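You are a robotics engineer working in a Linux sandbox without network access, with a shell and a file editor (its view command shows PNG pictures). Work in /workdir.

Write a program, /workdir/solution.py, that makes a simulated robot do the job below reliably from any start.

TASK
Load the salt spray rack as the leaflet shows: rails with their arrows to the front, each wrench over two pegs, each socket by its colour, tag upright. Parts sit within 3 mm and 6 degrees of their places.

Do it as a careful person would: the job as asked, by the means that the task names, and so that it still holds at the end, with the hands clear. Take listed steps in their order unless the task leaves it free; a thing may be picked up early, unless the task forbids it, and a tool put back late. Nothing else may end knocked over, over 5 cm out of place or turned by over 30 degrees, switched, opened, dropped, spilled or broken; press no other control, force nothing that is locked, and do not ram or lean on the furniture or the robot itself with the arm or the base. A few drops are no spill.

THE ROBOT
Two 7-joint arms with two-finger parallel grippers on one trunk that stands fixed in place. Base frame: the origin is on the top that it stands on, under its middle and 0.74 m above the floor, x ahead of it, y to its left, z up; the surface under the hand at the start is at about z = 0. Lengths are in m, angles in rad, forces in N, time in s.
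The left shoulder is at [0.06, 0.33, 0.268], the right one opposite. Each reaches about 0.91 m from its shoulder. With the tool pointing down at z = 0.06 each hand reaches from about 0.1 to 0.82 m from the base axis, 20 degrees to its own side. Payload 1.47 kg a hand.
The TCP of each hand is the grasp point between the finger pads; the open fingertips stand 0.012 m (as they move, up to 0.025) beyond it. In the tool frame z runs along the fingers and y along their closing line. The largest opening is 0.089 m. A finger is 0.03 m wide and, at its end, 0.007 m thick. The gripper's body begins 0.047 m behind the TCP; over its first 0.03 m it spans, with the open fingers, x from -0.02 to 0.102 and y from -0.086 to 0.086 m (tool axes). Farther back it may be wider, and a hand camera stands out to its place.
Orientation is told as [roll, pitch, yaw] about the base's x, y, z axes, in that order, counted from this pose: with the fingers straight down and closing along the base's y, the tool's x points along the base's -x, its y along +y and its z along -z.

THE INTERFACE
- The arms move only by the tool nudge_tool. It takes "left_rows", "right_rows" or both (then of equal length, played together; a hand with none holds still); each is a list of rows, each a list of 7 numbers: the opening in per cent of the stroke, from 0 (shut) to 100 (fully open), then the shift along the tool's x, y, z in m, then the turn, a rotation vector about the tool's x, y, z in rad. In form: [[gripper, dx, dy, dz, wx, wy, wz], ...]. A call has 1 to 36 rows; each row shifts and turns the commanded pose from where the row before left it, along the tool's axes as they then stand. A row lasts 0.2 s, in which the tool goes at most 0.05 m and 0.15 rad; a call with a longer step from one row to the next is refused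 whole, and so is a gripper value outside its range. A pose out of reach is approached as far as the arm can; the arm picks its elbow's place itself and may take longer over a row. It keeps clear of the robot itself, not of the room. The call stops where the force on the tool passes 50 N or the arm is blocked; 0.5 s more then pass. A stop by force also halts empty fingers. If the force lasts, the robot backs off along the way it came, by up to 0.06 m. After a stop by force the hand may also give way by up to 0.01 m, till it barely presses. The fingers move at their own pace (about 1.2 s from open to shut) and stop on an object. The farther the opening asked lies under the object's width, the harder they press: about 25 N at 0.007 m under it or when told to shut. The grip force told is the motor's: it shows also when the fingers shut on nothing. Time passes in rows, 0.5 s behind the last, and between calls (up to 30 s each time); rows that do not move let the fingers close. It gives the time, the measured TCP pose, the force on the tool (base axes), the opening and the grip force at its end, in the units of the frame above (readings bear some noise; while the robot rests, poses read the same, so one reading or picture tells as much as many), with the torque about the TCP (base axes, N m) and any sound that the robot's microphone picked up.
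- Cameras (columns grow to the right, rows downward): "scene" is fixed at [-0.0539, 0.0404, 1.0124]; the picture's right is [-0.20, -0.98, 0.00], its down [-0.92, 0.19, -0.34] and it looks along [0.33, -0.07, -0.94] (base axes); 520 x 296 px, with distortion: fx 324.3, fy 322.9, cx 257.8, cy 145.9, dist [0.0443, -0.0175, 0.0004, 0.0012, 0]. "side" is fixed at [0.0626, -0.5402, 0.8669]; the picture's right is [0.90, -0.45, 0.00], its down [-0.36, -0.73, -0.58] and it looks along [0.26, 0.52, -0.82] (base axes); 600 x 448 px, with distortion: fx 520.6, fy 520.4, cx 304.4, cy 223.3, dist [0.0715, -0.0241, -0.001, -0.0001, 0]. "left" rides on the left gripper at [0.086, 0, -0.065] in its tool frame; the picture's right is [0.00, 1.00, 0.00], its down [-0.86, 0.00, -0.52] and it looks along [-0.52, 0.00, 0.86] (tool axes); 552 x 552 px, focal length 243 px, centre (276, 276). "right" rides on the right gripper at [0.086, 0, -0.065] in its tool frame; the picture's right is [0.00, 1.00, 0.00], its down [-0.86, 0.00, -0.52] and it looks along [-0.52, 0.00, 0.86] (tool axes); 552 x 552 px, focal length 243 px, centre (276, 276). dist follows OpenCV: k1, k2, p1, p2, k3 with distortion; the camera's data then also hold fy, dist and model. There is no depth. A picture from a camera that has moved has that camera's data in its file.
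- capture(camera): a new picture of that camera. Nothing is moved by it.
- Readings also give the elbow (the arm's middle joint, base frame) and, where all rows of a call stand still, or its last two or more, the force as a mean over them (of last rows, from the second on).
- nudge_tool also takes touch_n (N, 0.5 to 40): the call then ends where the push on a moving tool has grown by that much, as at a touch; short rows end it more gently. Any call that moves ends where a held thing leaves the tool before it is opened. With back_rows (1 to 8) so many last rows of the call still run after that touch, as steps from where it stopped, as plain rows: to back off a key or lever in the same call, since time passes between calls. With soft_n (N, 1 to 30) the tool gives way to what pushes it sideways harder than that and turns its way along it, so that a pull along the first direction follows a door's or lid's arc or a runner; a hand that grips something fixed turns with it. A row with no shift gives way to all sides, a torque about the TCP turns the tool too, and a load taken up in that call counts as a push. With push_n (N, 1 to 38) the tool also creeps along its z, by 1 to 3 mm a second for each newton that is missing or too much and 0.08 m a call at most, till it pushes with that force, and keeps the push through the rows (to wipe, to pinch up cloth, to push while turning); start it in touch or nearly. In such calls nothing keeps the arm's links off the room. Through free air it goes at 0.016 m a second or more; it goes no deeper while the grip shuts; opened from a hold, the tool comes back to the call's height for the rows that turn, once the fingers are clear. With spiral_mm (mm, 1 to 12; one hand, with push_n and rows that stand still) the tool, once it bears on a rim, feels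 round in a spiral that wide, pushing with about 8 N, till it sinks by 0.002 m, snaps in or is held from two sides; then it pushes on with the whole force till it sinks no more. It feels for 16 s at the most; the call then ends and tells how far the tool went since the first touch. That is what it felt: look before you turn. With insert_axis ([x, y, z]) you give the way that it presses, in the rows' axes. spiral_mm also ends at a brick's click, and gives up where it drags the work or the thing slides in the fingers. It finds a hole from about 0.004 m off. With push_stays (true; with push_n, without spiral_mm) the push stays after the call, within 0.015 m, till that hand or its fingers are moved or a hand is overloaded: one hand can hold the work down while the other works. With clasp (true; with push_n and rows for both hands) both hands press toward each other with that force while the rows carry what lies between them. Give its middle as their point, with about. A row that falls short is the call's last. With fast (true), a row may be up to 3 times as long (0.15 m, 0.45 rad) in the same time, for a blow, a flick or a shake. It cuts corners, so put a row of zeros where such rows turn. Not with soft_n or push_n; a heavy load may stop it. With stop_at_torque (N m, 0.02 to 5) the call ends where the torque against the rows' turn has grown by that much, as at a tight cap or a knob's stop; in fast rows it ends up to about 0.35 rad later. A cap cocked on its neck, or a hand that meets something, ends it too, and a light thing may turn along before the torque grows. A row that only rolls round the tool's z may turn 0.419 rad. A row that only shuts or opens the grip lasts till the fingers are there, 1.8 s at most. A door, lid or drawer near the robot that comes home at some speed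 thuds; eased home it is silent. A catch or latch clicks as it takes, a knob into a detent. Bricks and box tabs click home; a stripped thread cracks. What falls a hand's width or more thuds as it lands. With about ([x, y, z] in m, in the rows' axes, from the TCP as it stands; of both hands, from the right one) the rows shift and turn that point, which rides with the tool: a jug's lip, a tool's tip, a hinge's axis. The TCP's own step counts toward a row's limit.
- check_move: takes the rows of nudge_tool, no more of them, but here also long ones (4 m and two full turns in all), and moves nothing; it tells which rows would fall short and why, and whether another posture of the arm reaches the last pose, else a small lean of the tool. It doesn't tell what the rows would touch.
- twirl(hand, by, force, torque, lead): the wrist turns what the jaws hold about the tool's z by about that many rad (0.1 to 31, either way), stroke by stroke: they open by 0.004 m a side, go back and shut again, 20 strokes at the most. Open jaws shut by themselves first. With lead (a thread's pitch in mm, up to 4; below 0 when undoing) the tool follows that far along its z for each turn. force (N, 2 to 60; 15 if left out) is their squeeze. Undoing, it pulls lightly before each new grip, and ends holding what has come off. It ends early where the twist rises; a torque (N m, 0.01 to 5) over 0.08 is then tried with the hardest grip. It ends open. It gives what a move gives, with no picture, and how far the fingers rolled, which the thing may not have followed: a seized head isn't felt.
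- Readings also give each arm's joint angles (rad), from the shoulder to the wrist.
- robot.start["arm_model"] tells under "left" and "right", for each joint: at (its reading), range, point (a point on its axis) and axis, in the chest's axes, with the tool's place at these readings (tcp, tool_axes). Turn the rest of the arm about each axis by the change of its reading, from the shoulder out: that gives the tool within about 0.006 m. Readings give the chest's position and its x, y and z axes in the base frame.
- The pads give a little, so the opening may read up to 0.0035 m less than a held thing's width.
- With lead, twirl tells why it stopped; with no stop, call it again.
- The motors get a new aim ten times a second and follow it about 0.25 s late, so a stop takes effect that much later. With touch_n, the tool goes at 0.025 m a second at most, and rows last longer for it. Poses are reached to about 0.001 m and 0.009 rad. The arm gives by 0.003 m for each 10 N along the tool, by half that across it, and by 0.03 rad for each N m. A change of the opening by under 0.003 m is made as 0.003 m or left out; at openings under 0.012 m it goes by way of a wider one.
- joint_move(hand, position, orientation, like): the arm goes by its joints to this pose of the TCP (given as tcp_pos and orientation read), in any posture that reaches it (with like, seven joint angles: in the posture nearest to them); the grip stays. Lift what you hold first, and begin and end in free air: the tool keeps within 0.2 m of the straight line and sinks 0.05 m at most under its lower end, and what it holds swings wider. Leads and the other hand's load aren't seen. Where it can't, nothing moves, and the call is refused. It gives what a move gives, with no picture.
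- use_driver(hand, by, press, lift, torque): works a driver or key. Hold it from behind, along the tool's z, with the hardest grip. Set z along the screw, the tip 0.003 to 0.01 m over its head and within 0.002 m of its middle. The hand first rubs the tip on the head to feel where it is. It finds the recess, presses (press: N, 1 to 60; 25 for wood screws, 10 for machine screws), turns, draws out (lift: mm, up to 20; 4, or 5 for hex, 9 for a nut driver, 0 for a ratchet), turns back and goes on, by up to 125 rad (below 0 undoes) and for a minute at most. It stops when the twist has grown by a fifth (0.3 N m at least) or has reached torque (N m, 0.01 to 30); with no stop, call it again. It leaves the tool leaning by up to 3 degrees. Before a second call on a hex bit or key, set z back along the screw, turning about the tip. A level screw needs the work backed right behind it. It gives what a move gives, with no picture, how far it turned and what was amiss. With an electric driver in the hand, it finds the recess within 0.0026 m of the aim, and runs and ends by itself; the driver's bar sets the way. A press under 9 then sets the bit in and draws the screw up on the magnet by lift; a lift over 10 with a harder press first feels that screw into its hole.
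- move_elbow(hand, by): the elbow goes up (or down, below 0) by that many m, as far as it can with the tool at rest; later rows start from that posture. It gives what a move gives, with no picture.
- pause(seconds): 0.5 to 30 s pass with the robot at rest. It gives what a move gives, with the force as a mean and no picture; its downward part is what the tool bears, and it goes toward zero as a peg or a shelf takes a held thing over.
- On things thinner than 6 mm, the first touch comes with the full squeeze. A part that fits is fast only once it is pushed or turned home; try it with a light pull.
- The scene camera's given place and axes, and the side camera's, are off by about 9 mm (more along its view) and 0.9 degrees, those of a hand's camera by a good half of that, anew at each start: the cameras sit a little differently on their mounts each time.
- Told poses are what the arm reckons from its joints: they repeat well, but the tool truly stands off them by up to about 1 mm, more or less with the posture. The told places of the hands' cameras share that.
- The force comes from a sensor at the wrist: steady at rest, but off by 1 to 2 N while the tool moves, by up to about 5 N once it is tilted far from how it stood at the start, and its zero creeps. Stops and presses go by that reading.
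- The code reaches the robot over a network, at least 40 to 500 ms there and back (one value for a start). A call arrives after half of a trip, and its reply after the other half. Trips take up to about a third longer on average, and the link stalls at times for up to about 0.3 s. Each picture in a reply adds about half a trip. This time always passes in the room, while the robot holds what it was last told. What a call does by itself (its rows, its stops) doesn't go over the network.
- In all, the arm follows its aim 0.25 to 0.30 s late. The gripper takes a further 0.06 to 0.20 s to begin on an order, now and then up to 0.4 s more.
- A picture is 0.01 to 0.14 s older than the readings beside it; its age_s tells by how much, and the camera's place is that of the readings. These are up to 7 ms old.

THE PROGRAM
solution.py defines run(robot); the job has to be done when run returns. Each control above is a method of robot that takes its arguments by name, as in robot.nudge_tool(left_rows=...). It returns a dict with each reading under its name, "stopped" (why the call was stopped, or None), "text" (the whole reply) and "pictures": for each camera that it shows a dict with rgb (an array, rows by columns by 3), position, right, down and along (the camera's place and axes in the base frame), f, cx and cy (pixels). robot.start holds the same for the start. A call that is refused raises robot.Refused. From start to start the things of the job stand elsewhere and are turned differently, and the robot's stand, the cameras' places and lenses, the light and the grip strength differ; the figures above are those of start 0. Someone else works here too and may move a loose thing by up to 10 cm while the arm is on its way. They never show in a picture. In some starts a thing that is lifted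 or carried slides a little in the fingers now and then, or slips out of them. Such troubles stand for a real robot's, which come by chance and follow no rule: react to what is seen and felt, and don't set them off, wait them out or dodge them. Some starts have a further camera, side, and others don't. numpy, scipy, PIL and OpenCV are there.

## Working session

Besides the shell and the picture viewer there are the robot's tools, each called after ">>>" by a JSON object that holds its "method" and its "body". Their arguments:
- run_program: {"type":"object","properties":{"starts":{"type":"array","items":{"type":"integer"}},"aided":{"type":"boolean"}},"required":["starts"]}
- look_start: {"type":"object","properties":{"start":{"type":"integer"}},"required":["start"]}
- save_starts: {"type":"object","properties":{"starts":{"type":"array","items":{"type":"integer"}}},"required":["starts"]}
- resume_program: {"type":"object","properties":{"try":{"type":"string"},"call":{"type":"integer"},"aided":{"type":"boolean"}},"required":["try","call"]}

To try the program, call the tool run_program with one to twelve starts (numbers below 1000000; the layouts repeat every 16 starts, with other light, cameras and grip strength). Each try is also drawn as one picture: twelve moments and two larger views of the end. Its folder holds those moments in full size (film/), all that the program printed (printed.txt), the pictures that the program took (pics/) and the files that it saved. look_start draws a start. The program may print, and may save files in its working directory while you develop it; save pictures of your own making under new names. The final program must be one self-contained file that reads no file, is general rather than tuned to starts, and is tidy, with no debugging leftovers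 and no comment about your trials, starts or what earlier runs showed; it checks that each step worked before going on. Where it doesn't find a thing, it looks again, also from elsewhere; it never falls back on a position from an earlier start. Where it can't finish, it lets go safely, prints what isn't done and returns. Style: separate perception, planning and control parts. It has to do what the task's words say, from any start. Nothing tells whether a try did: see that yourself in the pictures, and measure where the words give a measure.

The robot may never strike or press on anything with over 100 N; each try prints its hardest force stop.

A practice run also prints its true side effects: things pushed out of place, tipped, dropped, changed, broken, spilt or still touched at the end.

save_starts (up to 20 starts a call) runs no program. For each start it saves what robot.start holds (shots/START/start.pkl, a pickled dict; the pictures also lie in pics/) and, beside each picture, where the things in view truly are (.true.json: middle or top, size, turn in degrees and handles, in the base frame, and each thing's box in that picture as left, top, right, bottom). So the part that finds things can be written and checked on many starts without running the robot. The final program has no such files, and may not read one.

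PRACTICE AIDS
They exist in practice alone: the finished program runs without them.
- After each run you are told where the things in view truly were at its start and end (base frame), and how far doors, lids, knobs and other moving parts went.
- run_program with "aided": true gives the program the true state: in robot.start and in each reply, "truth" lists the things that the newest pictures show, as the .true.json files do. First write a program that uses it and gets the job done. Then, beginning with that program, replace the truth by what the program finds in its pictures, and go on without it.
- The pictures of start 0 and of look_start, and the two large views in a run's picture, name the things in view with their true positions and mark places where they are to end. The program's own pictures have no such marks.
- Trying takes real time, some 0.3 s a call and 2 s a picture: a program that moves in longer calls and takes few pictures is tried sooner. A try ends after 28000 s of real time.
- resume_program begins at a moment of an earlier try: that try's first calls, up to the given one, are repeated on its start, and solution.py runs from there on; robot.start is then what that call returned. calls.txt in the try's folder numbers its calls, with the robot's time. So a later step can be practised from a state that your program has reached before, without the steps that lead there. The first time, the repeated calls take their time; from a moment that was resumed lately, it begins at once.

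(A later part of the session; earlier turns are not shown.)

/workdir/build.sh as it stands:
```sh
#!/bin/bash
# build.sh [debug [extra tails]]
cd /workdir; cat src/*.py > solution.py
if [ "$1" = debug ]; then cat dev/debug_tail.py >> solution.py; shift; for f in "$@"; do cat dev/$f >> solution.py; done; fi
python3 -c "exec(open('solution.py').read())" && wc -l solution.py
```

```bash
cd /workdir && cat src/70_job.py; cat dev/debug_tail.py; cat dev/sc.py dev/pl.py dev/story.sh
```

```text
# ======================================================================================
# Control 2: the job
# ======================================================================================

# Where each hand waits (x, y, z, twist), and from where it surveys the table (x, y, yaw in degrees).
PARKS = {'left': (0.30, 0.54, 0.35, -2.2), 'right': (0.32, -0.52, 0.36, 2.2)}
SURVEYS = {'left': ((0.36, -0.12, 15), (0.42, 0.16, 45), (0.38, 0.32, 90), (0.32, 0.40, 180), (0.28, 0.08, 180),
                    (0.13, 0.08, 150)),
           'right': ((0.38, -0.36, -80), (0.32, -0.28, 180))}
SHIFTS = ((0, 0), (0.03, -0.03), (0, 0.04))             # of the survey, if it has to be done again
TRIES = 14


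class Job:
    def __init__(self, robot):
        self.arms = [Arm(robot, 'left'), Arm(robot, 'right')]
        self.arm = self.arms[0]         # the one at work; the other one is parked
        self.scene = Scene()
        self.hold = None                # the part in its hand
        self.sought = set()             # the other parts that a step has already searched for
        self.chance = np.random.default_rng(0)

    # ---- getting about

    def travel(self, tool):
        arm, hold = self.arm, self.hold
        planner = Planner(self.scene, hold and hold.part)
        arm.follow(planner.route(arm.reach, arm.aim, tool, max(arm.gap, arm.opening), hold and hold.pose))

    def park(self):
        *position, twist = PARKS[self.arm.side]
        self.travel(self.arm.reach.tool(position, self.arm.reach.polar(position)[1], twist))

    def use(self, arm):
        if arm is not self.arm:
            self.park()
            self.arm = arm

    def straighten(self):
        reach = self.arm.reach
        azimuth, twist, _ = reach.posture(self.arm.tool)
        azimuth, twist = reach.sign * np.clip(reach.sign * azimuth, -0.9, 0.3), np.clip(twist, -2, 2)
        position = reach.point(0.36, azimuth, 0.35)
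        self.travel(reach.tool(position, azimuth, twist))
        self.arm.straighten(position, twist)

    # ---- looking

    def look_at(self, spot, heights, twists):
        views, planner = [], Planner(self.scene)
        for height, twist in zip(heights, twists):
            if (tool := planner.vantage(self.arm.reach, spot, height, twist)) is not None:
                self.travel(tool)
                views.append(self.arm.look())
        return views

    def survey(self, arm, shift=(0, 0)):
        self.use(arm)
        arm.opening, views = STROKE, []
        for x, y, yaw in SURVEYS[arm.side]:
            self.travel(tool_pose((x + shift[0], y + shift[1], 0.31), yaw * DEG))
            views.append(arm.look())
        return views

    def begin(self):
        """Raises both hands, calibrates their cameras on the rack and finds all things."""
        left, right = self.arms
        for arm in (right, left):
            radius, azimuth = arm.reach.polar(arm.tool[:3, 3])
            arm.follow([pose(arm.reach.point(min(radius, 0.42), azimuth, 0.36), arm.tool)])
        right.straighten(np.array(PARKS['right'][:3]), PARKS['right'][3])
        left.straighten(np.array([0.36, 0.1, 0.36]), -2.2)
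        scene = self.scene
        for shift in SHIFTS:
            views = self.survey(left, shift)
            scene.find_rack(views)
            if scene.rack.lost:
                continue
            views += self.look_at(scene.rack.middle, (0.15, 0.19, 0.15), (1.75, 0, -1.9))
            views += self.survey(right, shift)
            views += self.look_at(scene.rack.middle, (0.15, 0.19, 0.15), (-1.9, 0, 1.75))
            calibrate([scene.rack], views, (12, 8, 5, 3, 2, 2))
            if all(credit(scene.rack, [view]) > FOUND for view in views if view.shows(scene.rack.skin).mean() > 0.5):
                scene.search([thing for thing in scene.furniture if thing.lost], views)
                if not any(thing.lost for thing in scene.furniture) or shift is SHIFTS[-1]:
                    return scene.search(scene.parts, views)
        raise Trouble('the rack was not found')

    def stand_by(self, spot):
        """Takes an open hand that can look at the spot, and gives the spot's radius and azimuth for it."""
        if self.arm.reach.polar(spot)[0] > 0.62:
            self.use(min(self.arms, key=lambda arm: arm.reach.polar(spot)[0]))
        self.arm.opening = STROKE
        return self.arm.reach.polar(spot)

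    def look_closer(self, part, views):
        """Looks at both ends or faces of a part that may have fallen over, and settles anew how it lies."""
        _, azimuth = self.stand_by(part.middle)
        x, y, _ = part.pose[:3, 1 if part.kind is TAG else 2]
        for heading in np.arctan2(y, x) + np.array([0, np.pi]):
            spot = part.middle + 0.075 * turn(heading * Z) @ X
            views = views + self.look_at(spot, [0.1], [np.clip(wrap(heading - azimuth), -2.2, 2.2)])
        part.lost, part.leads = True, part.leads[:-1]
        self.scene.search([part], views, around(part.middle, 0.07), fallen=True)

    def find(self, thing):
        """Searches for a lost thing: around its last place first, and then all over the table."""
        def search(views, area):
            scene.review(views)
            lost = [other for other in (scene.rack, *scene.parts) if other.lost]
            scene.search(lost, views, area, fallen=True)
            for other in lost:
                if other.kind.two_ended and not other.lost:
                    self.look_closer(other, views)

        scene, shift = self.scene, self.chance.uniform(-0.025, 0.025, 3)
        if thing.pose[2, 3] > -1:
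            spot = thing.middle
            radius, _ = self.stand_by(spot)
            twist = np.copysign(1.9 if radius > 0.24 else 0.8, self.arm.reach.posture(self.arm.tool)[1])
            if views := self.look_at(spot + shift, (0.18, 0.18, 0.18), (twist, 0, -twist)):
                search(views, around(spot, 0.22))
        if thing.lost:
            arms = sorted(self.arms, key=lambda arm: arm is not self.arm)
            search([view for arm in arms for view in self.survey(arm, shift)], TABLE)
        if thing.lost:
            raise Trouble(f'the {thing.kind.name} was not found')

    # ---- one part

    def plan(self, step, parts):
        hands = [(arm.reach, arm.tool, 0.4 * (arm is not self.arm)) for arm in self.arms]
        if move := next_move(self.scene, step, parts, hands):
            return move
        for part in parts:
            part.lost = True
        raise Trouble(f'no way was found to take the {step.name} to its place')

    def feasible(self, move, planner):
        """Asks the robot whether its arm can go the whole way. If not, the pose in question is barred."""
        arm, grasp = self.arm, move.grasp
        pick, place = raised(move.pick, HOVER), raised(move.place, HOVER)
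        for second_go in (False, True):
            if second_go or (arm.askew and distance(arm.tool, pick) > 0.02):
                self.straighten()
            there = [*planner.route(arm.reach, arm.aim, pick, grasp.gap), move.pick, move.pick]
            onward = [*planner.route(arm.reach, pick, place, grasp.width, inverse(grasp.tool)), move.place]
            if arm.can_follow(there + onward):
                return True
        arm.reach.barred.append(move.place if arm.can_follow(there) else move.pick)
        return False

    def approach(self, step):
        """Brings a hand over the part to be moved next, and gives the move as planned on a look from there."""
        scene, seen = self.scene, None
        for _ in range(10):
            parts = [part for part in scene.of_kind(step.kind) if part not in scene.rack.mates]
            for thing in (scene.rack, *parts, *(part for part in scene.parts if (step, part) not in self.sought)):
                if thing.lost:
                    self.sought.add((step, thing))
                    self.find(thing)
                    return None
            move = self.plan(step, [seen] if seen in parts else parts)
            hover = raised(move.pick, HOVER)
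            if move.part is seen and distance(self.arm.tool, hover) < 0.012 and angle_of(inverse(hover) @ self.arm.tool) < 0.3:
                return move
            self.use(next(arm for arm in self.arms if arm.reach is move.reach))
            seen = None
            if self.feasible(move, Planner(scene, move.part)):
                self.arm.opening = move.grasp.gap
                self.travel(hover)
                view, seen = self.arm.look(), move.part
                scene.check(seen, [view])
                if not seen.lost:
                    seen.read_features([view], scene.others(seen))
                scene.review([view])
        raise Trouble(f'the {step.name} could not be approached')

    def pick(self, move):
        """Comes down on the part with a last look, takes it and lifts it."""
        arm, part, scene = self.arm, move.part, self.scene
        if abs(arm.opening - move.grasp.gap) > MM:
            arm.open_to(move.grasp.gap)
        expected = move.pick
        arm.reach.barred.append(expected)       # until it has worked
        arm.follow([raised(expected, HOVER * 0.9), raised(expected, 0.03)], 0.005, touch_n=6)
        scene.check(part, [arm.look()])
        if part.lost or distance(move.pick, expected) > 5 * MM:
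            raise Trouble(f'the {part.kind.name} is no longer where it was')
        pick = pose(move.pick[:3, 3], expected)
        arm.follow([raised(pick, 0.027), raised(pick, 5 * MM)], 0.005, touch_n=6)
        grazing = lowest(pick, finger_boxes(move.grasp.width)) < 2 * MM
        if arm.try_path([raised(pick, -4 * MM * grazing)], 0.0015, touch_n=4):
            arm.rise(0.5 * MM, 0.002)
        arm.open_to(0)
        if arm.holds and -4 * MM < arm.gap - move.grasp.width < 2.5 * MM:
            view, closing = arm.look(), arm.tool[:3, 1]
            centred = shifted(part.pose, closing * (closing @ (arm.tool[:3, 3] - pick[:3, 3])))
            score, place = part.match(centred, [view], part.slack / 4, (3, 2), scene.others(part))
            if score > GONE:
                part.mates, part.leads, part.pose = [], [], place
                arm.reach.barred.pop()
                self.hold = Hold(part, view)
                arm.rise(0.02, 0.007)
                return arm.rise(HOVER - 0.02, 0.025)
        arm.open_to(min(max(move.grasp.gap, arm.gap + 8 * MM), STROKE))
        part.lost = True
        raise Trouble(f'the fingers did not close on the {part.kind.name}')

    def drag(self, move):
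        """Presses the shut fingertips on the part and draws it along."""
        arm, move.part.lost = self.arm, True
        arm.follow([raised(move.pick, HOVER * 0.9), raised(move.pick, 5 * MM)], 0.005, touch_n=6)
        arm.try_path([raised(move.pick, -8 * MM)], 0.0015, touch_n=4)
        arm.try_path([arm.aim] * 5 + [shifted(arm.aim, (move.goal - move.part.pose)[:3, 3])], 0.003, push_n=6)
        arm.open_to(0.01)
        arm.rise(HOVER, 0.015)

    def line_up(self, move, step, height):
        """Brings the held part to that height over its goal, as the hand's camera sees the two."""
        arm, hold, scene = self.arm, self.hold, self.scene
        turned = inverse(scene.goal(step)) @ move.goal
        for _ in range(4):
            view = arm.look()
            if not hold.update(view):
                raise Trouble(f'the {hold.part.kind.name} is not as it was in the hand')
            if move.final:
                scene.check_rack(view)
                if scene.rack.lost:
                    raise Trouble('the rack is no longer where it was')
                move.goal = scene.goal(step) @ turned
            ready = raised(hold.tool_for(move.goal), height)
            if distance(arm.tool, ready) < 3 * MM and angle_of(inverse(ready) @ arm.tool) < 2 * DEG:
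                return
            arm.follow([raised(ready, max(0, arm.aim[2, 3] - ready[2, 3])), ready], 0.005, touch_n=6)

    def lower(self, tool, height):
        """Lowers the held part from that height until it bears, and gives how far over the pose that was."""
        self.arm.try_path([raised(tool, height), raised(tool, -4 * MM)], 0.0015, touch_n=4)
        return self.arm.tool[2, 3] - tool[2, 3]

    def put(self, move, step):
        """Sets the held part on its goal, and tells whether it went all the way down."""
        arm, hold = self.arm, self.hold
        depth = step.depth if move.final else 0
        self.travel(raised(hold.tool_for(move.goal), HOVER))
        for _ in range(3):
            self.line_up(move, step, depth + 7 * MM)
            seat = hold.tool_for(move.goal)
            if self.lower(seat, depth + 5 * MM) > 2.5 * MM and move.final:
                arm.try_path([pose((*arm.aim[:2, 3], seat[2, 3]), seat)], 0.001, touch_n=7)
                if arm.tool[2, 3] - seat[2, 3] > depth - 3 * MM:
                    arm.feel_down()
            left = arm.tool[2, 3] - seat[2, 3]
            if left < depth - 3 * MM or not move.final:
                return left < 2.5 * MM
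            arm.rise(depth + 7 * MM - left, 0.004)
        raise Trouble(f'the {step.name} did not go onto its place')

    def let_go(self, gap):
        """Opens the hand and lifts it off the part, which counts as lost until it is seen again."""
        arm, part = self.arm, self.hold.part
        part.pose, part.lost, self.hold = arm.tool @ self.hold.pose, True, None
        arm.open_to(gap)
        arm.rise(0.03, 0.008)
        arm.opening = STROKE
        arm.rise(HOVER - 0.03, 0.025)

    def confirm(self, move):
        """Looks whether the part has stayed where it was put."""
        arm, part, scene = self.arm, move.part, self.scene
        view = arm.look()
        part.pose, part.slack = move.goal, RESTING
        if move.final:
            scene.rack.mates.append(part)
            scene.check_rack(view)
        scene.check(part, [view], SEATED if move.final else RESTING)
        if part.kind is RAIL and not part.lost:
            part.read_features([view], scene.others(part))

    def do(self, step):
        move = self.approach(step)
        if move and not move.grasp.width:
            self.drag(move)
        elif move:
            self.pick(move)
            down = self.put(move, step)
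            self.let_go(move.grasp.gap)
            if down:
                self.confirm(move)

    def recover(self):
        """Puts a part that the hand still holds back where it came from, and lifts the hand clear."""
        arm, hold = self.arm, self.hold
        if hold:
            with suppress(Trouble):
                if arm.holds:
                    arm.rise(0.03, 0.007)
                    self.travel(raised(hold.tool_for(hold.part.home), HOVER))
                    arm.follow([raised(hold.tool_for(hold.part.home), 0.02)], 0.005, touch_n=6)
            with suppress(Trouble):
                if arm.holds:
                    self.lower(raised(arm.aim, -arm.aim[2, 3]), arm.aim[2, 3])
            with suppress(Trouble):
                self.let_go(hold.gap + 9 * MM)
        arm.try_path([raised(arm.aim, max(0.01, 0.14 - arm.aim[2, 3]))], 0.015)

    def inspect(self):
        """Looks the loaded rack over from three sides."""
        scene = self.scene
        views = self.look_at(scene.rack.middle, (0.2, 0.2, 0.2), (1.9, 0, -1.9))
        scene.check(scene.rack, views)
        for part in scene.parts:
            scene.check_seat(part, views)
        for rail in scene.of_kind(RAIL):
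            if not rail.lost:
                rail.read_features(views, scene.others(rail))

    def load(self):
        tries, inspected = dict.fromkeys(STEPS, 0), False
        while (steps := self.scene.steps_left()) or not inspected:
            try:
                if steps:
                    step, inspected = steps[0], False
                    tries[step] += 1
                    if tries[step] > TRIES:
                        return
                    self.do(step)
                else:
                    inspected = True
                    self.inspect()
            except Trouble as trouble:
                print(f'Trying again: {trouble}.')
                self.recover()


def run(robot):
    job = Job(robot)
    try:
        job.begin()
        job.load()
        job.park()
    except (Trouble, robot.Refused) as trouble:
        print(f'Stopped: {trouble}.')
        job.recover()
    steps = job.scene.steps_left()
    print('Not done: ' + ', '.join(step.name for step in steps) if steps else 'The rack is loaded.')


# ---------------- DEBUG TAIL ----------------
import pickle as _pickle, time as _time, traceback as _tb, builtins as _bi
np.set_printoptions(precision=2, suppress=True, linewidth=200)
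_LOG = []; _REC = []; _STATE = {'t': 0.0, 'truth': {}, 'n': 0}
def _log(*a):
    line = '[%d %.1f] ' % (_STATE['n'], _STATE['t']) + ' '.join(str(x) for x in a); _LOG.append(line)
    if _STATE.get('echo'): _bi.print(line)
def print(*a):
    _log('PRINT', *a); _bi.print('[%d]' % _STATE['n'], *[str(x)[:150] for x in a])
def _v6(T): return np.r_[T[:3, 3] / MM, rotvec(T) / DEG].round(2)
def _d6(a, b, c=(0, 0, 0)): return np.r_[(apply(b, c) - apply(a, c)) / MM, rotvec(b[:3, :3] @ a[:3, :3].T) / DEG].round(2)
class _Robot:
    def __init__(s, r): s.r, s.start, s.Refused = r, r.start, r.Refused; _REC.append(('start', {}, s.strip(r.start)))
    def strip(s, rep):
        rep = dict(rep); rep['pictures'] = {k: {a: b for a, b in v.items() if a != 'rgb'} for k, v in (rep.get('pictures') or {}).items()}; return rep
    def __getattr__(s, name):
        def call(**kw):
            _STATE['n'] += 1
            try: rep = getattr(s.r, name)(**kw)
            except s.Refused as e:
                _log('REFUSED', name, e); _REC.append((name, kw, str(e))); raise
            _REC.append((name, kw, s.strip(rep))); _STATE['t'] = rep.get('time_s', _STATE['t'])
            if rep.get('stopped') and 'as was asked' not in rep['stopped']: _log('STOPPED', name, rep['stopped'], [(k, rep[k]) for k in rep if 'wrist_' in k and (k.split('_')[0] + '_rows') in kw])
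            if name == 'check_move' and 'fall short' in rep['text']: _log('CHECK', rep['text'][:400])
            return rep
        return call
def _wrap(cls, name, after=None, before=None):
    f = getattr(cls, name)
    def g(*a, **k):
        b = before(*a, **k) if before else None
        r = f(*a, **k)
        if after: after(r, b, *a, **k)
        return r
    setattr(cls, name, g)
_wrap(Thing, 'match', lambda r, b, s, place, views, slack, reaches, bl, axes=None: len(views) == 1 and _STATE.get('quiet') != 1 and _log('   match', s.kind.name, '%.2f' % r[0], len(reaches), _d6(place, r[1], s.shape.middle) if axes is None else ('tool', _d6(inverse(axes) @ place, inverse(axes) @ r[1], s.shape.middle))))
def _q(v):
    _STATE['quiet'] = v
_wrap(Scene, 'search', lambda r, b, s, things, *a, **k: (_q(0), _log('search', [(t.kind.name, 'LOST' if t.lost else ((t.middle / MM).round().astype(int).tolist(), t.pose[:3, 2].round(2).tolist(), 'F' if t.slack is FALLEN else 'R', round(credit(t, a[0], s.others(t, *t.mates)), 2))) for t in things])), lambda *a, **k: _q(1))
_wrap(Job, 'plan', lambda m, b, s, step, parts: _log('plan', m.part.kind.name, m.reach.sign, 'final' if m.final else 'RELAY' if m.grasp.width else 'DRAG', 'w%.0f' % (m.grasp.width / MM), 'cost %.2f gap %.0f' % (m.cost, m.grasp.gap / MM), 'lean %.0f/%.0f' % tuple(angle_between(x[:3, 2], -Z) / DEG for x in (m.pick, m.place)), 'tw %.1f/%.1f' % tuple(m.reach.posture(x)[1] for x in (m.pick, m.place)), m.pick[:3, 3].round(3).tolist()))
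_wrap(Hold, '__init__', lambda r, b, s, part, view: _log('picked', part.kind.name, 'gap %.1f' % (s.gap / MM), _v6(s.pose)))
_wrap(Hold, 'update', lambda r, b, s, v: _log('   hold', r, _d6(b, s.pose, s.shape.middle), '%.2f' % (lambda m: m.support() / m.weight.sum())(Match(Body(s.shape, v.tool @ s.pose), v, 2))), lambda s, v: s.pose)
_wrap(Arm, 'feel_down', lambda r, b, s: _log('   feel', _d6(b, s.tool)), lambda s: s.tool)
_wrap(Job, 'lower', lambda r, b, s, *a: _log('   lower left %.1f' % (r / MM)))
_wrap(Arm, 'try_path', lambda r, b, s, path, stride=0.045, **g: (stride < 0.0016 or r or distance(s.tool, path[-1]) > 0.003) and _log('   path', s.side, 'STOP' if r else '', 'err', _d6(path[-1], s.tool), 'gap %.1f' % (s.gap / MM)))
_wrap(Arm, 'straighten', lambda r, b, s, *a: _log('straighten', s.side, b, s.joints), lambda s, *a: s.joints)
def _off(s, part):
    return min((_d6(pose(), inverse(s.scene.rack.pose @ st.place) @ part.pose, part.shape.middle) for st in STEPS if st.kind is part.kind), key=lambda d: np.linalg.norm(d[:3]))
_wrap(Job, 'confirm', lambda r, b, s, m: _log('let go', m.part.kind.name, 'LOST' if m.part.lost else _off(s, m.part)))
_wrap(Job, 'inspect', lambda r, b, s: [_log('inspect', p.kind.name, 'LOST' if p.lost else _off(s, p)) for p in s.scene.parts])
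_wrap(Job, 'begin', lambda r, b, s: _log('begin', [_v6(a.camera.correction) for a in s.arms], _v6(s.scene.rack.pose)))
_CASES = []; _J = []
_wrap(Job, '__init__', lambda r, b, s, robot: _J.append(s))
_wrap(Arm, 'look', lambda v, b, s: (setattr(v, 'n', _STATE['n']), setattr(v, 'side', s.side)))
def _case(s, things, views, area=TABLE, fallen=False):
    T = [s.rack, s.tag_holder] + s.furniture + s.parts
    return dict(n=_STATE['n'], poses=[t.pose for t in T], homes=[t.home for t in T], lost=[t.lost for t in T], mates=[[T.index(m) for m in t.mates] for t in T], area=area,
        views=[(v.n, v.side, v.tool, float(v.gap)) for v in views], cams={a.side: (a.camera.correction, list(a.camera.tints)) for a in _J[0].arms}, tools=[a.tool for a in _J[0].arms])
_wrap(Scene, 'search', lambda r, C, s, *a, **k: k.get('fallen') and _CASES.append(dict(C, after=[(t.pose, t.lost, t.slack is FALLEN) for t in [s.rack, s.tag_holder] + s.furniture + s.parts])), _case)
_run = run
def run(robot):
    t0 = _time.process_time()
    try: _run(_Robot(robot))
    except Exception:
        _log(_tb.format_exc()); _bi.print(_tb.format_exc()[-700:])
    finally:
        _log('cpu %.0f' % (_time.process_time() - t0))
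        if not _STATE.get('replay'):
            open('log.txt', 'w').write('\n'.join(_LOG) + '\n'); _pickle.dump(_REC, open('rec.pkl', 'wb')); _pickle.dump(_CASES, open('cases.pkl', 'wb'))
from lib import *
NAME={'rail':'peg rail','tag':'batch tag','tube':'collector tube','funnel':'fog funnel','instrument stand':'air pipe'}
def tname(k): return NAME.get(k.name) or k.name.replace(' wrench',' ring wrench').replace(' socket',' test socket')
out={}
for i in map(int,sys.argv[1:]):
    f=SURVEYS[i]; views,cams,T,bp=loadcal(f); t=time.time()
    S=Scene(); S.rack.pose=bp; S.rack.lost=False
    S.search(S.furniture,views); t1=time.time(); S.search(S.parts,views)
    s=''
    for th in S.furniture+S.parts:
        if th.lost: s+=' | LOST '+th.kind.name; continue
        c=th.middle; d=min([np.linalg.norm(c[:2]-t_['centre'][:2]) for t_ in T if t_['name']==tname(th.kind)]+[np.nan])
        s+=' | %s %.1f %.2f'%(th.kind.name[:2]+th.kind.name.split()[-1][:1],d*1000,credit(th,views,S.others(th)))
    print(i,'%.0f+%.0fs'%(t1-t,time.time()-t1),s,flush=True)
    pickle.dump([th.pose for th in [S.rack,S.tag_holder]+S.furniture+S.parts],open('scene%d.pkl'%i,'wb'))
from lib import *
def scene_of(i):
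    S=Scene()
    for th,p in zip([S.rack,S.tag_holder]+S.furniture+S.parts,pickle.load(open('/workdir/dev/scene%d.pkl'%i,'rb'))): th.pose=p; th.lost=False
    return S
if __name__=='__main__':
  for i in map(int,sys.argv[1:]):
    S=scene_of(i); R=[Reach('left'),Reach('right')]; now=[tool_pose((.3,.52,.33),np.pi/2),tool_pose((.32,-.52,.36),-np.pi/2)]; act=1; out=[]; t=time.time()
    while left:=S.steps_left():
        step=left[0]; hands=[(R[k],now[k],1.0*(k!=act)) for k in (0,1)]
        ms=[(m,P) for p in S.of_kind(step.kind) if p not in S.rack.mates for P in [Planner(S,p)] if (m:=P.plan(S.goal(step),hands))]
        if not ms: out.append('NO PLAN '+step.name); break
        m,P=min(ms,key=lambda e:e[0].cost); act=R.index(m.reach)
        r1=P.route(m.reach,now[act],raised(m.pick,HOVER),m.grasp.gap); r2=P.route(m.reach,raised(m.pick,HOVER),raised(m.place,HOVER),m.grasp.width,inverse(m.grasp.tool))
        mr=min(room(P.cloud,x,hand_boxes(m.grasp.gap)) for x in r1+r2); st=max(m.reach.strain(x) for x in r1+r2)
        out.append('%s%s %s c%.1f l%.0f g%.0f r%.0f/%.0f tw%.1f/%.1f h%.2f/%.2f %.0f %.1f'%(step.name[:2]+step.name.split()[-1][0],'' if m.final else ' RELAY','LR'[act],m.cost,angle_between(m.pick[:3,2],-Z)/DEG,(m.grasp.gap-m.grasp.width)/MM,
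           *[room(P.cloud,x,hand_boxes(m.grasp.gap))/MM for x in (m.pick,m.place)],m.reach.posture(m.pick)[1],m.reach.posture(m.place)[1],max(x[2,3] for x in r1[2:]),max(x[2,3] for x in r2),mr/MM,st)) 
        if not(m.cost>3 or mr<0.02 or st>2.5 or angle_between(m.pick[:3,2],-Z)>.1 or not m.final): out.pop()
        now[act]=raised(m.place,HOVER); m.part.mates=[]; m.part.pose=m.goal
    print(i,'%.0fs'%(time.time()-t),'\n    '.join(out),flush=True)
#!/bin/bash
# story.sh run [from to] : the drops and what came of them
grep -hE "DROP |search|PRINT|let go|plan |picked|Trace|Error" /workdir/runs/$1/log.txt | sed -E 's/^\[([0-9]+) [0-9.]+\]/\1/; s/np.float64//g; s/ +/ /g; s/, /,/g; s/ tw .*//; s/(picked [a-z ]+ gap [0-9.]+).*/\1/; s/search //; s/[()'"'"']//g; s/-0\.0([],])/0\1/g; s/0\.0([],])/0\1/g; s/ gap [0-9]+ lean/ L/; s/ cost//; s/(let go [a-z ]+)\[.*/\1OK/' | awk -v a=${2:-0} -v b=${3:-99999} '
$1<a||$1>b{next}
/ plan /{p=$0; sub(/^[0-9]+ plan [a-z ]+/,"",p); next}
/picked/{printf "%s | %s\n",$0,p; next}
/PRINT/{print substr($0,1,70) " | " p; next}
{print substr($0,1,150)}'
```

```bash
cd /workdir && ./build.sh && cd dev && export OMP_NUM_THREADS=1 && (timeout 550 python3 sc.py 0 6 13 > o1.txt 2>&1 &) ; cd /workdir/dev && OMP_NUM_THREADS=1 timeout 550 python3 pl.py 1 2 3 4 5 7 8 9 10 11 12 14 > o2.txt 2>&1; cat o1.txt o2.txt
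```

```text
1965 solution.py
0 6+15s  | lel 1.3 0.56 | ins 0.8 0.73 | fuh 0.3 0.82 | wrr 1.3 0.72 | rar 0.5 0.72 | rar 0.6 0.70 | blw 1.1 0.69 | gow 0.7 0.68 | blw 0.6 0.69 | siw 0.8 0.64 | sis 0.4 0.61 | bls 0.5 0.66 | gos 0.4 0.72 | bls 0.4 0.71 | tat 0.6 0.60 | tut 0.6 0.62 | fuf 0.7 0.69
6 5+15s  | lel 2.0 0.67 | ins 0.7 0.70 | fuh nan 0.87 | wrr 0.6 0.73 | rar 1.1 0.79 | rar 0.8 0.78 | blw 1.1 0.72 | gow 0.9 0.72 | blw 0.6 0.71 | siw 0.9 0.67 | sis 0.7 0.71 | bls 1.1 0.76 | gos 1.1 0.80 | bls 0.8 0.79 | tat 0.8 0.69 | tut 0.5 0.75 | fuf 0.3 0.81
1 6s blw R c2.3 l15 g13 r11/20 tw0.3/2.4 h0.13/0.14 40 0.2
    blw R c2.4 l15 g13 r7/6 tw0.2/-0.4 h0.13/0.14 40 0.0
    siw R c2.3 l15 g6 r17/8 tw0.5/-0.3 h0.14/0.14 40 0.0
    fuf L c1.6 l15 g13 r40/27 tw-0.1/0.2 h0.16/0.20 40 0.0
2 3s rir R c2.2 l15 g13 r14/8 tw-1.1/1.2 h0.13/0.13 40 0.1
    sis R c1.1 l15 g13 r19/14 tw0.7/0.0 h0.14/0.14 40 0.0
    fuf L c1.8 l30 g13 r40/25 tw-0.1/0.0 h0.15/0.20 40 0.0
3 4s blw R c1.5 l15 g13 r11/20 tw0.0/0.6 h0.13/0.14 40 0.0
    gow R c2.8 l14 g13 r6/7 tw0.3/-2.3 h0.14/0.14 40 0.2
    blw R c3.3 l15 g13 r7/6 tw-0.1/-2.4 h0.14/0.14 40 0.3
    siw R c3.8 l15 g6 r16/8 tw0.2/-2.5 h0.14/0.14 40 0.6
    sis R c1.9 l15 g13 r22/12 tw-1.8/-1.0 h0.14/0.14 40 0.6
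    gos R c1.0 l15 g13 r29/12 tw0.6/0.4 h0.13/0.14 40 0.0
    tut L c0.6 l15 g13 r33/28 tw0.1/-0.1 h0.15/0.16 40 0.0
4 3s blw R c2.2 l15 g13 r11/20 tw-0.0/2.4 h0.13/0.14 40 0.2
    gow R c2.9 l15 g13 r6/7 tw0.3/2.3 h0.14/0.14 40 0.2
    blw R c3.1 l15 g13 r7/6 tw-0.2/2.2 h0.14/0.14 40 0.1
    siw R c3.1 l15 g6 r16/8 tw0.1/2.2 h0.14/0.14 40 0.1
    tut L c0.8 l15 g13 r23/28 tw0.5/0.7 h0.15/0.16 36 0.0
    fuf L c0.6 l15 g13 r40/27 tw0.4/0.7 h0.16/0.21 40 0.0
5 3s fuf L c0.6 l15 g13 r40/27 tw0.2/-0.1 h0.16/0.21 40 0.0
7 3s rir R c2.2 l15 g13 r28/8 tw2.1/0.6 h0.13/0.13 40 0.1
    gow R c2.5 l15 g13 r8/7 tw-0.2/2.0 h0.14/0.14 40 0.1
    sis R c1.1 l15 g13 r15/14 tw1.0/0.5 h0.13/0.14 28 0.1
8 4s sis R c1.2 l15 g13 r9/9 tw-2.2/-0.8 h0.13/0.14 40 0.7
    gos R c0.9 l15 g13 r20/12 tw-0.1/0.4 h0.13/0.14 40 0.0
    tut L c2.1 l30 g13 r37/25 tw0.3/-1.0 h0.15/0.16 24 1.6
    fuf L c2.1 l30 g13 r24/25 tw-0.0/1.0 h0.16/0.20 37 0.1
9 4s blw R c2.1 l15 g13 r11/20 tw-0.2/-2.4 h0.13/0.14 40 0.3
    gow R c3.3 l15 g13 r6/7 tw0.1/-2.5 h0.14/0.14 40 0.5
    blw L c3.8 l1 g13 r10/7 tw1.2/-0.4 h0.32/0.14 37 0.6
    siw L c5.9 l1 g6 r16/8 tw1.2/-0.4 h0.14/0.14 40 2.4
    sis L c1.2 l15 g13 r19/14 tw1.5/0.1 h0.17/0.14 19 0.1
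    gos L c0.8 l15 g13 r33/12 tw0.3/-0.2 h0.13/0.14 40 0.0
    fuf L c2.0 l30 g13 r24/25 tw0.0/0.8 h0.16/0.20 40 0.0
10 4s sis L c2.2 l30 g13 r12/13 tw-0.2/-0.3 h0.13/0.13 24 0.0
    bls L c0.8 l15 g13 r21/12 tw-0.4/-0.5 h0.13/0.14 40 0.0
    gos L c1.8 l15 g13 r21/15 tw0.0/-0.6 h0.13/0.14 40 0.0
    bls L c0.9 l16 g13 r26/12 tw-0.9/-0.3 h0.14/0.14 40 0.0
    fuf L c1.1 l15 g13 r40/27 tw0.1/1.5 h0.16/0.21 40 0.1
11 3s rir R c2.3 l15 g13 r15/8 tw-1.0/-0.4 h0.12/0.13 40 0.4
    sis R c1.6 l15 g13 r31/14 tw-1.8/-1.2 h0.13/0.14 40 0.3
12 4s ler R c5.6 l0 g6 r2/6 tw-1.0/-1.3 h0.34/0.12 33 0.1
    gow R c2.5 l15 g13 r7/7 tw-0.1/-2.4 h0.13/0.14 40 0.3
    sis L c0.9 l15 g13 r16/14 tw-0.3/0.0 h0.13/0.14 40 0.0
    gos L c0.9 l16 g13 r15/12 tw-0.5/-0.3 h0.13/0.14 40 0.0
    tut L c2.1 l30 g13 r32/21 tw0.0/0.7 h0.15/0.16 27 0.0
14 4s blw R c2.0 l15 g13 r11/20 tw-0.3/-2.4 h0.13/0.14 40 0.2
    gow R c2.9 l15 g13 r7/7 tw-0.1/-2.5 h0.14/0.14 40 0.4
    sis L c0.8 l15 g13 r40/14 tw-0.0/-0.4 h0.13/0.14 40 0.0
    gos L c0.8 l16 g13 r22/12 tw-0.4/-0.3 h0.13/0.14 40 0.0
    bls L c0.8 l15 g13 r40/14 tw-0.4/-0.7 h0.13/0.14 40 0.0
```

```bash
cd /workdir/dev && sleep 20; cat o1.txt | cut -c1-300 | tail -1; OMP_NUM_THREADS=1 python3 pl.py 0 6 13; cd /workdir && ./build.sh debug
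```

```text
13 6+13s  | lel 0.6 0.68 | ins 2.0 0.74 | fuh nan 0.80 | wrr 0.4 0.75 | rar 1.4 0.79 | rar 0.8 0.76 | blw 1.2 0.73 | gow 0.9 0.72 | blw 0.9 0.72 | siw 0.7 0.65 | sis 0.6 0.67 | bls 1.1 0.75 | gos 0.4 0.75 | bls 0.9 0.76 | tat 1.2 0.67 | tut 1.2 0.74 | fuf 0.4 0.80
0 9s sis R c1.9 l15 g13 r7/13 tw1.1/1.1 h0.13/0.14 39 0.2
    gos R c1.2 l15 g13 r40/10 tw0.4/2.0 h0.13/0.14 25 0.1
    bls R c1.7 l16 g13 r25/14 tw-1.6/-0.8 h0.14/0.14 40 0.3
    tut L c2.1 l30 g13 r31/25 tw0.9/0.9 h0.17/0.21 14 0.0
    fuf L c1.9 l30 g13 r24/25 tw-0.1/0.9 h0.16/0.20 18 0.0
6 3s siw L c3.0 l15 g6 r17/8 tw1.1/-1.0 h0.14/0.14 40 0.2
    sis L c0.9 l15 g13 r18/7 tw-0.1/-0.2 h0.14/0.14 40 0.0
    bls L c0.9 l15 g13 r40/12 tw-0.4/-0.4 h0.13/0.14 40 0.0
13 4s blw R c1.6 l15 g13 r11/20 tw0.4/0.9 h0.13/0.14 40 0.0
    blw R c2.6 l15 g13 r7/6 tw0.2/1.0 h0.14/0.14 40 0.1
    siw R c2.7 l15 g6 r16/8 tw0.5/1.0 h0.14/0.14 40 0.1
    sis R c0.9 l15 g13 r18/14 tw-0.4/0.2 h0.14/0.14 40 0.1
    tut L c2.9 l30 g13 r35/25 tw0.4/0.0 h0.31/0.16 23 0.1
    fuf L c0.6 l15 g13 r18/27 tw-0.5/0.0 h0.16/0.21 40 0.0
2035 solution.py
```

>>> {"method": "run_program", "body": {"starts": [80,81,82,83,84]}}

```text
start 80: the program ran to its end; ended at 619 s after 324 calls; force stops 0; side effects: none; picture: runs/020_start80/film.png
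truly, at the start (base frame, m): rack base middle [0.229, -0.024, 0.017], turned -179.0 degrees; peg rail middle [0.336, 0.132, 0.018], turned -92.0 degrees; peg rail middle [0.341, 0.196, 0.018], turned -104.0 degrees; silver ring wrench middle [0.339, -0.339, 0.017], turned -2.0 degrees; silver test socket middle [0.055, 0.114, 0.019], turned -63.0 degrees; black ring wrench middle [0.342, -0.259, 0.017], turned -2.0 degrees; black test socket middle [0.227, 0.13, 0.019], turned -79.0 degrees; gold ring wrench middle [0.337, -0.379, 0.017], turned -2.0 degrees; gold test socket middle [0.148, 0.152, 0.019], turned -110.0 degrees; blue ring wrench middle [0.341, -0.299, 0.017], turned -2.0 degrees; blue test socket middle [0.197, 0.223, 0.019], turned -86.0 degrees; collector tube middle [-0.008, 0.149, 0.038], turned 13.0 degrees; fog funnel middle [0.176, 0.334, 0.023], turned -152.0 degrees; batch tag middle [0.4, 0.287, 0.029], turned -77.0 degrees; immersion heater middle [0.353, -0.5, 0.08], turned -90.0 degrees; leaflet middle [0.557, -0.006, 0.133], turned -88.0 degrees
truly, at the end (base frame, m): rack base middle [0.229, -0.024, 0.017], turned -179.0 degrees; peg rail middle [0.154, 0.012, 0.032], turned -164.0 degrees; peg rail middle [0.304, 0.013, 0.032], turned 164.0 degrees; silver ring wrench middle [0.229, 0.064, 0.041], turned -179.0 degrees; silver test socket middle [0.342, -0.109, 0.033], turned -60.0 degrees; black ring wrench middle [0.23, 0.03, 0.04], turned -180.0 degrees; black test socket middle [0.295, -0.108, 0.033], turned -52.0 degrees; gold ring wrench middle [0.229, -0.005, 0.04], turned -180.0 degrees; gold test socket middle [0.247, -0.109, 0.033], turned -119.0 degrees; blue ring wrench middle [0.229, -0.04, 0.04], turned -180.0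 degrees; blue test socket middle [0.199, -0.109, 0.033], turned -67.0 degrees; collector tube middle [0.133, -0.103, 0.052], turned 58.0 degrees; fog funnel middle [0.132, -0.102, 0.096], turned -150.0 degrees; batch tag middle [0.341, -0.043, 0.037], turned 0.0 degrees; stem thermometer middle [0.237, -0.5, 0.069], turned -90.0 degrees; immersion heater middle [0.353, -0.5, 0.08], turned -90.0 degrees
[324] The rack is loaded.

start 81: the program ran to its end; ended at 718 s after 310 calls; force stops 0; side effects: none; picture: runs/020_start81/film.png
truly, at the start (base frame, m): rack base middle [0.297, -0.105, 0.017], turned 10.0 degrees; peg rail middle [0.453, 0.068, 0.018], turned -95.0 degrees; peg rail middle [0.454, 0.152, 0.018], turned -97.0 degrees; silver ring wrench middle [0.271, -0.384, 0.017], turned 21.0 degrees; silver test socket middle [0.175, 0.1, 0.019], turned -81.0 degrees; black ring wrench middle [0.242, -0.309, 0.017], turned 21.0 degrees; black test socket middle [0.334, 0.088, 0.019], turned -98.0 degrees; gold ring wrench middle [0.286, -0.421, 0.017], turned 21.0 degrees; gold test socket middle [0.245, 0.078, 0.019], turned 45.0 degrees; blue ring wrench middle [0.257, -0.347, 0.017], turned 21.0 degrees; blue test socket middle [0.248, 0.134, 0.019], turned -65.0 degrees; collector tube middle [0.393, 0.311, 0.038], turned 100.0 degrees; fog funnel middle [0.215, 0.278, 0.023], turned -31.0 degrees; batch tag middle [0.462, 0.231, 0.029], turned -87.0 degrees; immersion heater middle [0.453, -0.55, 0.08], turned -90.0 degrees; air pipe middle [0.395, -0.55, 0.077], turned -90.0 degrees
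truly, at the end (base frame, m): rack base middle [0.297, -0.105, 0.017], turned 10.0 degrees; peg rail middle [0.229, -0.154, 0.032], turned -6.0 degrees; peg rail middle [0.377, -0.127, 0.032], turned 26.0 degrees; silver ring wrench middle [0.313, -0.192, 0.041], turned 10.0 degrees; silver test socket middle [0.172, -0.041, 0.033], turned -49.0 degrees; black ring wrench middle [0.307, -0.158, 0.04], turned 10.0 degrees; black test socket middle [0.219, -0.032, 0.033], turned -106.0 degrees; gold ring wrench middle [0.301, -0.123, 0.04], turned 10.0 degrees; gold test socket middle [0.267, -0.025, 0.033], turned 9.0 degrees; blue ring wrench middle [0.295, -0.088, 0.04], turned 10.0 degrees; blue test socket middle [0.314, -0.016, 0.033], turned -50.0 degrees; collector tube middle [0.38, -0.011, 0.052], turned 94.0 degrees; fog funnel middle [0.38, -0.012, 0.096], turned -36.0 degrees; batch tag middle [0.181, -0.105, 0.037], turned -170.0 degrees; stem thermometer middle [0.337, -0.55, 0.069], turned -90.0 degrees; air pipe middle [0.395, -0.55, 0.077], turned -90.0 degrees
[310] The rack is loaded.

start 82: the program ran to its end; ended at 674 s after 330 calls; force stops 0; side effects: none; picture: runs/020_start82/film.png
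truly, at the start (base frame, m): rack base middle [0.315, 0.02, 0.017], turned -2.0 degrees; peg rail middle [0.469, 0.186, 0.018], turned -87.0 degrees; peg rail middle [0.452, 0.253, 0.018], turned -93.0 degrees; silver ring wrench middle [0.471, -0.28, 0.017], turned 18.0 degrees; silver test socket middle [0.296, 0.296, 0.019], turned -89.0 degrees; black ring wrench middle [0.446, -0.204, 0.017], turned 18.0 degrees; black test socket middle [0.34, 0.185, 0.019], turned -107.0 degrees; gold ring wrench middle [0.483, -0.318, 0.017], turned 18.0 degrees; gold test socket middle [0.279, 0.191, 0.019], turned -119.0 degrees; blue ring wrench middle [0.459, -0.242, 0.017], turned 18.0 degrees; blue test socket middle [0.344, 0.242, 0.019], turned -104.0 degrees; collector tube middle [0.523, 0.433, 0.038], turned -21.0 degrees; fog funnel middle [0.207, 0.279, 0.023], turned -21.0 degrees; batch tag middle [0.433, 0.341, 0.029], turned -79.0 degrees; leaflet middle [0.653, 0.033, 0.133], turned -89.0 degrees; funnel holder middle [0.36, 0.315, 0.012], turned -90.0 degrees
truly, at the end (base frame, m): rack base middle [0.315, 0.02, 0.017], turned -2.0 degrees; peg rail middle [0.238, -0.012, 0.032], turned -18.0 degrees; peg rail middle [0.388, -0.018, 0.032], turned 14.0 degrees; silver ring wrench middle [0.311, -0.067, 0.041], turned -2.0 degrees; silver test socket middle [0.206, 0.11, 0.033], turned -126.0 degrees; black ring wrench middle [0.312, -0.033, 0.04], turned -3.0 degrees; black test socket middle [0.255, 0.108, 0.033], turned -117.0 degrees; gold ring wrench middle [0.314, 0.003, 0.04], turned -2.0 degrees; gold test socket middle [0.303, 0.106, 0.033], turned -118.0 degrees; blue ring wrench middle [0.314, 0.037, 0.04], turned -3.0 degrees; blue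 test socket middle [0.35, 0.105, 0.033], turned -130.0 degrees; collector tube middle [0.417, 0.095, 0.052], turned -24.0 degrees; fog funnel middle [0.417, 0.094, 0.096], turned -24.0 degrees; batch tag middle [0.203, 0.045, 0.037], turned -2.0 degrees; stem thermometer middle [0.337, -0.45, 0.069], turned -90.0 degrees; air pipe middle [0.395, -0.45, 0.077], turned -90.0 degrees
[330] The rack is loaded.

start 83: the program ran to its end; ended at 1009 s after 441 calls; force stops 0; side effects: none; picture: runs/020_start83/film.png
truly, at the start (base frame, m): rack base middle [0.301, -0.053, 0.017], turned -91.0 degrees; peg rail middle [0.336, 0.12, 0.018], turned -95.0 degrees; peg rail middle [0.406, 0.211, 0.018], turned -89.0 degrees; silver ring wrench middle [0.266, -0.33, 0.017], turned 12.0 degrees; silver test socket middle [0.158, 0.189, 0.019], turned -107.0 degrees; black ring wrench middle [0.249, -0.252, 0.017], turned 12.0 degrees; black test socket middle [0.149, 0.057, 0.019], turned -82.0 degrees; gold ring wrench middle [0.275, -0.369, 0.017], turned 12.0 degrees; gold test socket middle [0.221, 0.189, 0.019], turned -107.0 degrees; blue ring wrench middle [0.257, -0.291, 0.017], turned 12.0 degrees; blue test socket middle [0.223, 0.128, 0.019], turned -112.0 degrees; collector tube middle [0.09, 0.157, 0.038], turned -93.0 degrees; fog funnel middle [0.489, 0.374, 0.023], turned 177.0 degrees; batch tag middle [0.451, 0.271, 0.029], turned -108.0 degrees; leaflet middle [0.615, 0.073, 0.133], turned -90.0 degrees; tag holder middle [0.451, 0.271, 0.009], turned -108.0 degrees
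truly, at the end (base frame, m): rack base middle [0.301, -0.053, 0.017], turned -91.0 degrees; peg rail middle [0.264, -0.128, 0.032], turned -75.0 degrees; peg rail middle [0.267, 0.022, 0.032], turned -107.0 degrees; silver ring wrench middle [0.213, -0.052, 0.041], turned -91.0 degrees; silver test socket middle [0.389, 0.058, 0.033], turned -97.0 degrees; black ring wrench middle [0.248, -0.052, 0.04], turned -91.0 degrees; black test socket middle [0.388, 0.009, 0.033], turned -91.0 degrees; gold ring wrench middle [0.283, -0.053, 0.04], turned -91.0 degrees; gold test socket middle [0.386, -0.039, 0.033], turned -83.0 degrees; blue ring wrench middle [0.318, -0.054, 0.04], turned -90.0 degrees; blue test socket middle [0.386, -0.087, 0.033], turned -91.0 degrees; collector tube middle [0.378, -0.152, 0.052], turned -92.0 degrees; fog funnel middle [0.378, -0.153, 0.096], turned 177.0 degrees; batch tag middle [0.323, 0.06, 0.037], turned 89.0 degrees; stem thermometer middle [0.287, -0.5, 0.069], turned -90.0 degrees; air pipe middle [0.345, -0.5, 0.077], turned -90.0 degrees
[253] Trying again: the part has slipped out of the left hand.
[333] Trying again: the right hand was stopped: stopped in row 22 (right hand): the arm was blocked (hand on something outside); the commanded pose is now t
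[441] The rack is loaded.

start 84: the program ran to its end; ended at 659 s after 326 calls; force stops 0; side effects: none; picture: runs/020_start84/film.png
truly, at the start (base frame, m): rack base middle [0.319, -0.079, 0.017], turned -174.0 degrees; peg rail middle [0.559, 0.055, 0.018], turned -62.0 degrees; peg rail middle [0.449, 0.147, 0.018], turned -102.0 degrees; silver ring wrench middle [0.258, -0.359, 0.017], turned 0.0 degrees; silver test socket middle [0.267, 0.177, 0.019], turned -102.0 degrees; black ring wrench middle [0.259, -0.279, 0.017], turned 0.0 degrees; black test socket middle [0.323, 0.087, 0.019], turned -93.0 degrees; gold ring wrench middle [0.258, -0.399, 0.017], turned 0.0 degrees; gold test socket middle [0.266, 0.098, 0.019], turned -127.0 degrees; blue ring wrench middle [0.259, -0.319, 0.017], turned 0.0 degrees; blue test socket middle [0.322, 0.136, 0.019], turned 3.0 degrees; collector tube middle [0.091, 0.143, 0.038], turned -17.0 degrees; fog funnel middle [0.17, 0.15, 0.023], turned -23.0 degrees; batch tag middle [0.49, 0.23, 0.029], turned -61.0 degrees; stem thermometer middle [0.337, -0.55, 0.069], turned -90.0 degrees; air pipe middle [0.395, -0.55, 0.077], turned -90.0 degrees
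truly, at the end (base frame, m): rack base middle [0.319, -0.079, 0.017], turned -174.0 degrees; peg rail middle [0.241, -0.051, 0.032], turned -159.0 degrees; peg rail middle [0.39, -0.036, 0.032], turned 169.0 degrees; silver ring wrench middle [0.311, 0.009, 0.041], turned -174.0 degrees; silver test socket middle [0.439, -0.152, 0.033], turned -114.0 degrees; black ring wrench middle [0.313, -0.025, 0.04], turned -174.0 degrees; black test socket middle [0.392, -0.157, 0.033], turned -122.0 degrees; gold ring wrench middle [0.317, -0.061, 0.04], turned -174.0 degrees; gold test socket middle [0.343, -0.162, 0.033], turned -169.0 degrees; blue ring wrench middle [0.32, -0.095, 0.04], turned -174.0 degrees; blue test socket middle [0.296, -0.166, 0.033], turned 7.0 degrees; collector tube middle [0.229, -0.167, 0.052], turned 6.0 degrees; fog funnel middle [0.229, -0.166, 0.096], turned -17.0 degrees; batch tag middle [0.433, -0.088, 0.037], turned 5.0 degrees; stem thermometer middle [0.337, -0.55, 0.069], turned -90.0 degrees; air pipe middle [0.395, -0.55, 0.077], turned -90.0 degrees
[205] Trying again: the gold socket is no longer where it was.
[326] The rack is loaded.
```

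```bash
cd /workdir; ls runs/020_start83; bash dev/story.sh 020_start83 225 400 | cut -c1-200; grep -n "STOPPED" runs/020_start83/log.txt | cut -c1-600
```

```text
calls.txt
cases.pkl
film
film.png
log.txt
pics
printed.txt
rec.pkl
solution.py
230 picked blue socket gap 25.6 | 
241 let go blue socket OK
250 picked tag gap 4.0 | 1 final w4 0.30 L 0/0
253 PRINT Trying again: the part has slipped out of the left hand. | 1 final w4 0.30 L 0/0
263 [tag,[349,121,17],[0.03,1.0,0],R,0.77]
267 [tag,[349,121,18],[0.03,1.0,0],R,0.76]
277 picked tag gap 4.0 | 1 final w4 6.14 L 30/60
294 [tag,[324,56,37],[0.01,0.01,-1.0],R,0.44]
298 [tag,LOST]
315 [tag,[323,60,38],[-0.01,0,-1.0],R,0.56]
319 [tag,[323,59,38],[-0.01,0,-1.0],R,0.38]
330 picked tag gap 4.0 | -1 RELAY w4 20.18 L 45/45
333 PRINT Trying again: the right hand was stopped: stopped in row 22  | -1 RELAY w4 20.18 L 45/45
347 [tag,[322,60,37],[0,0,1.0],R,0.41]
351 [tag,LOST]
368 [tag,[323,59,38],[0,-0.01,-1.0],R,0.48]
372 [tag,[323,58,43],[0.01,0.46,0.89],F,0.7]
381 picked tag gap 4.0 | 1 final w4 0.96 L 11/15
394 let go tag OK
208:[253 503.5] STOPPED nudge_tool stopped in row 10 (left hand): the held thing left the tool; the commanded pose is now the measured one [('left_wrist_force', [0.4, 0.1, -0.1]), ('left_wrist_torque', [-0.02, 0.07, 0.0])]
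240:[333 735.1] STOPPED nudge_tool stopped in row 22 (right hand): the arm was blocked (hand on something outside); the commanded pose is now the measured one [('right_wrist_force', [0.7, -1.2, 1.4]), ('right_wrist_torque', [0.13, -0.09, -0.11])]
264:[390 905.7] STOPPED nudge_tool stopped in row 3 (left hand): it sank and bears again, or is held from two sides; the commanded pose is now the measured one [('left_wrist_force', [0.4, -0.1, 0.9]), ('left_wrist_torque', [0.03, 0.09, 0.02])]
```

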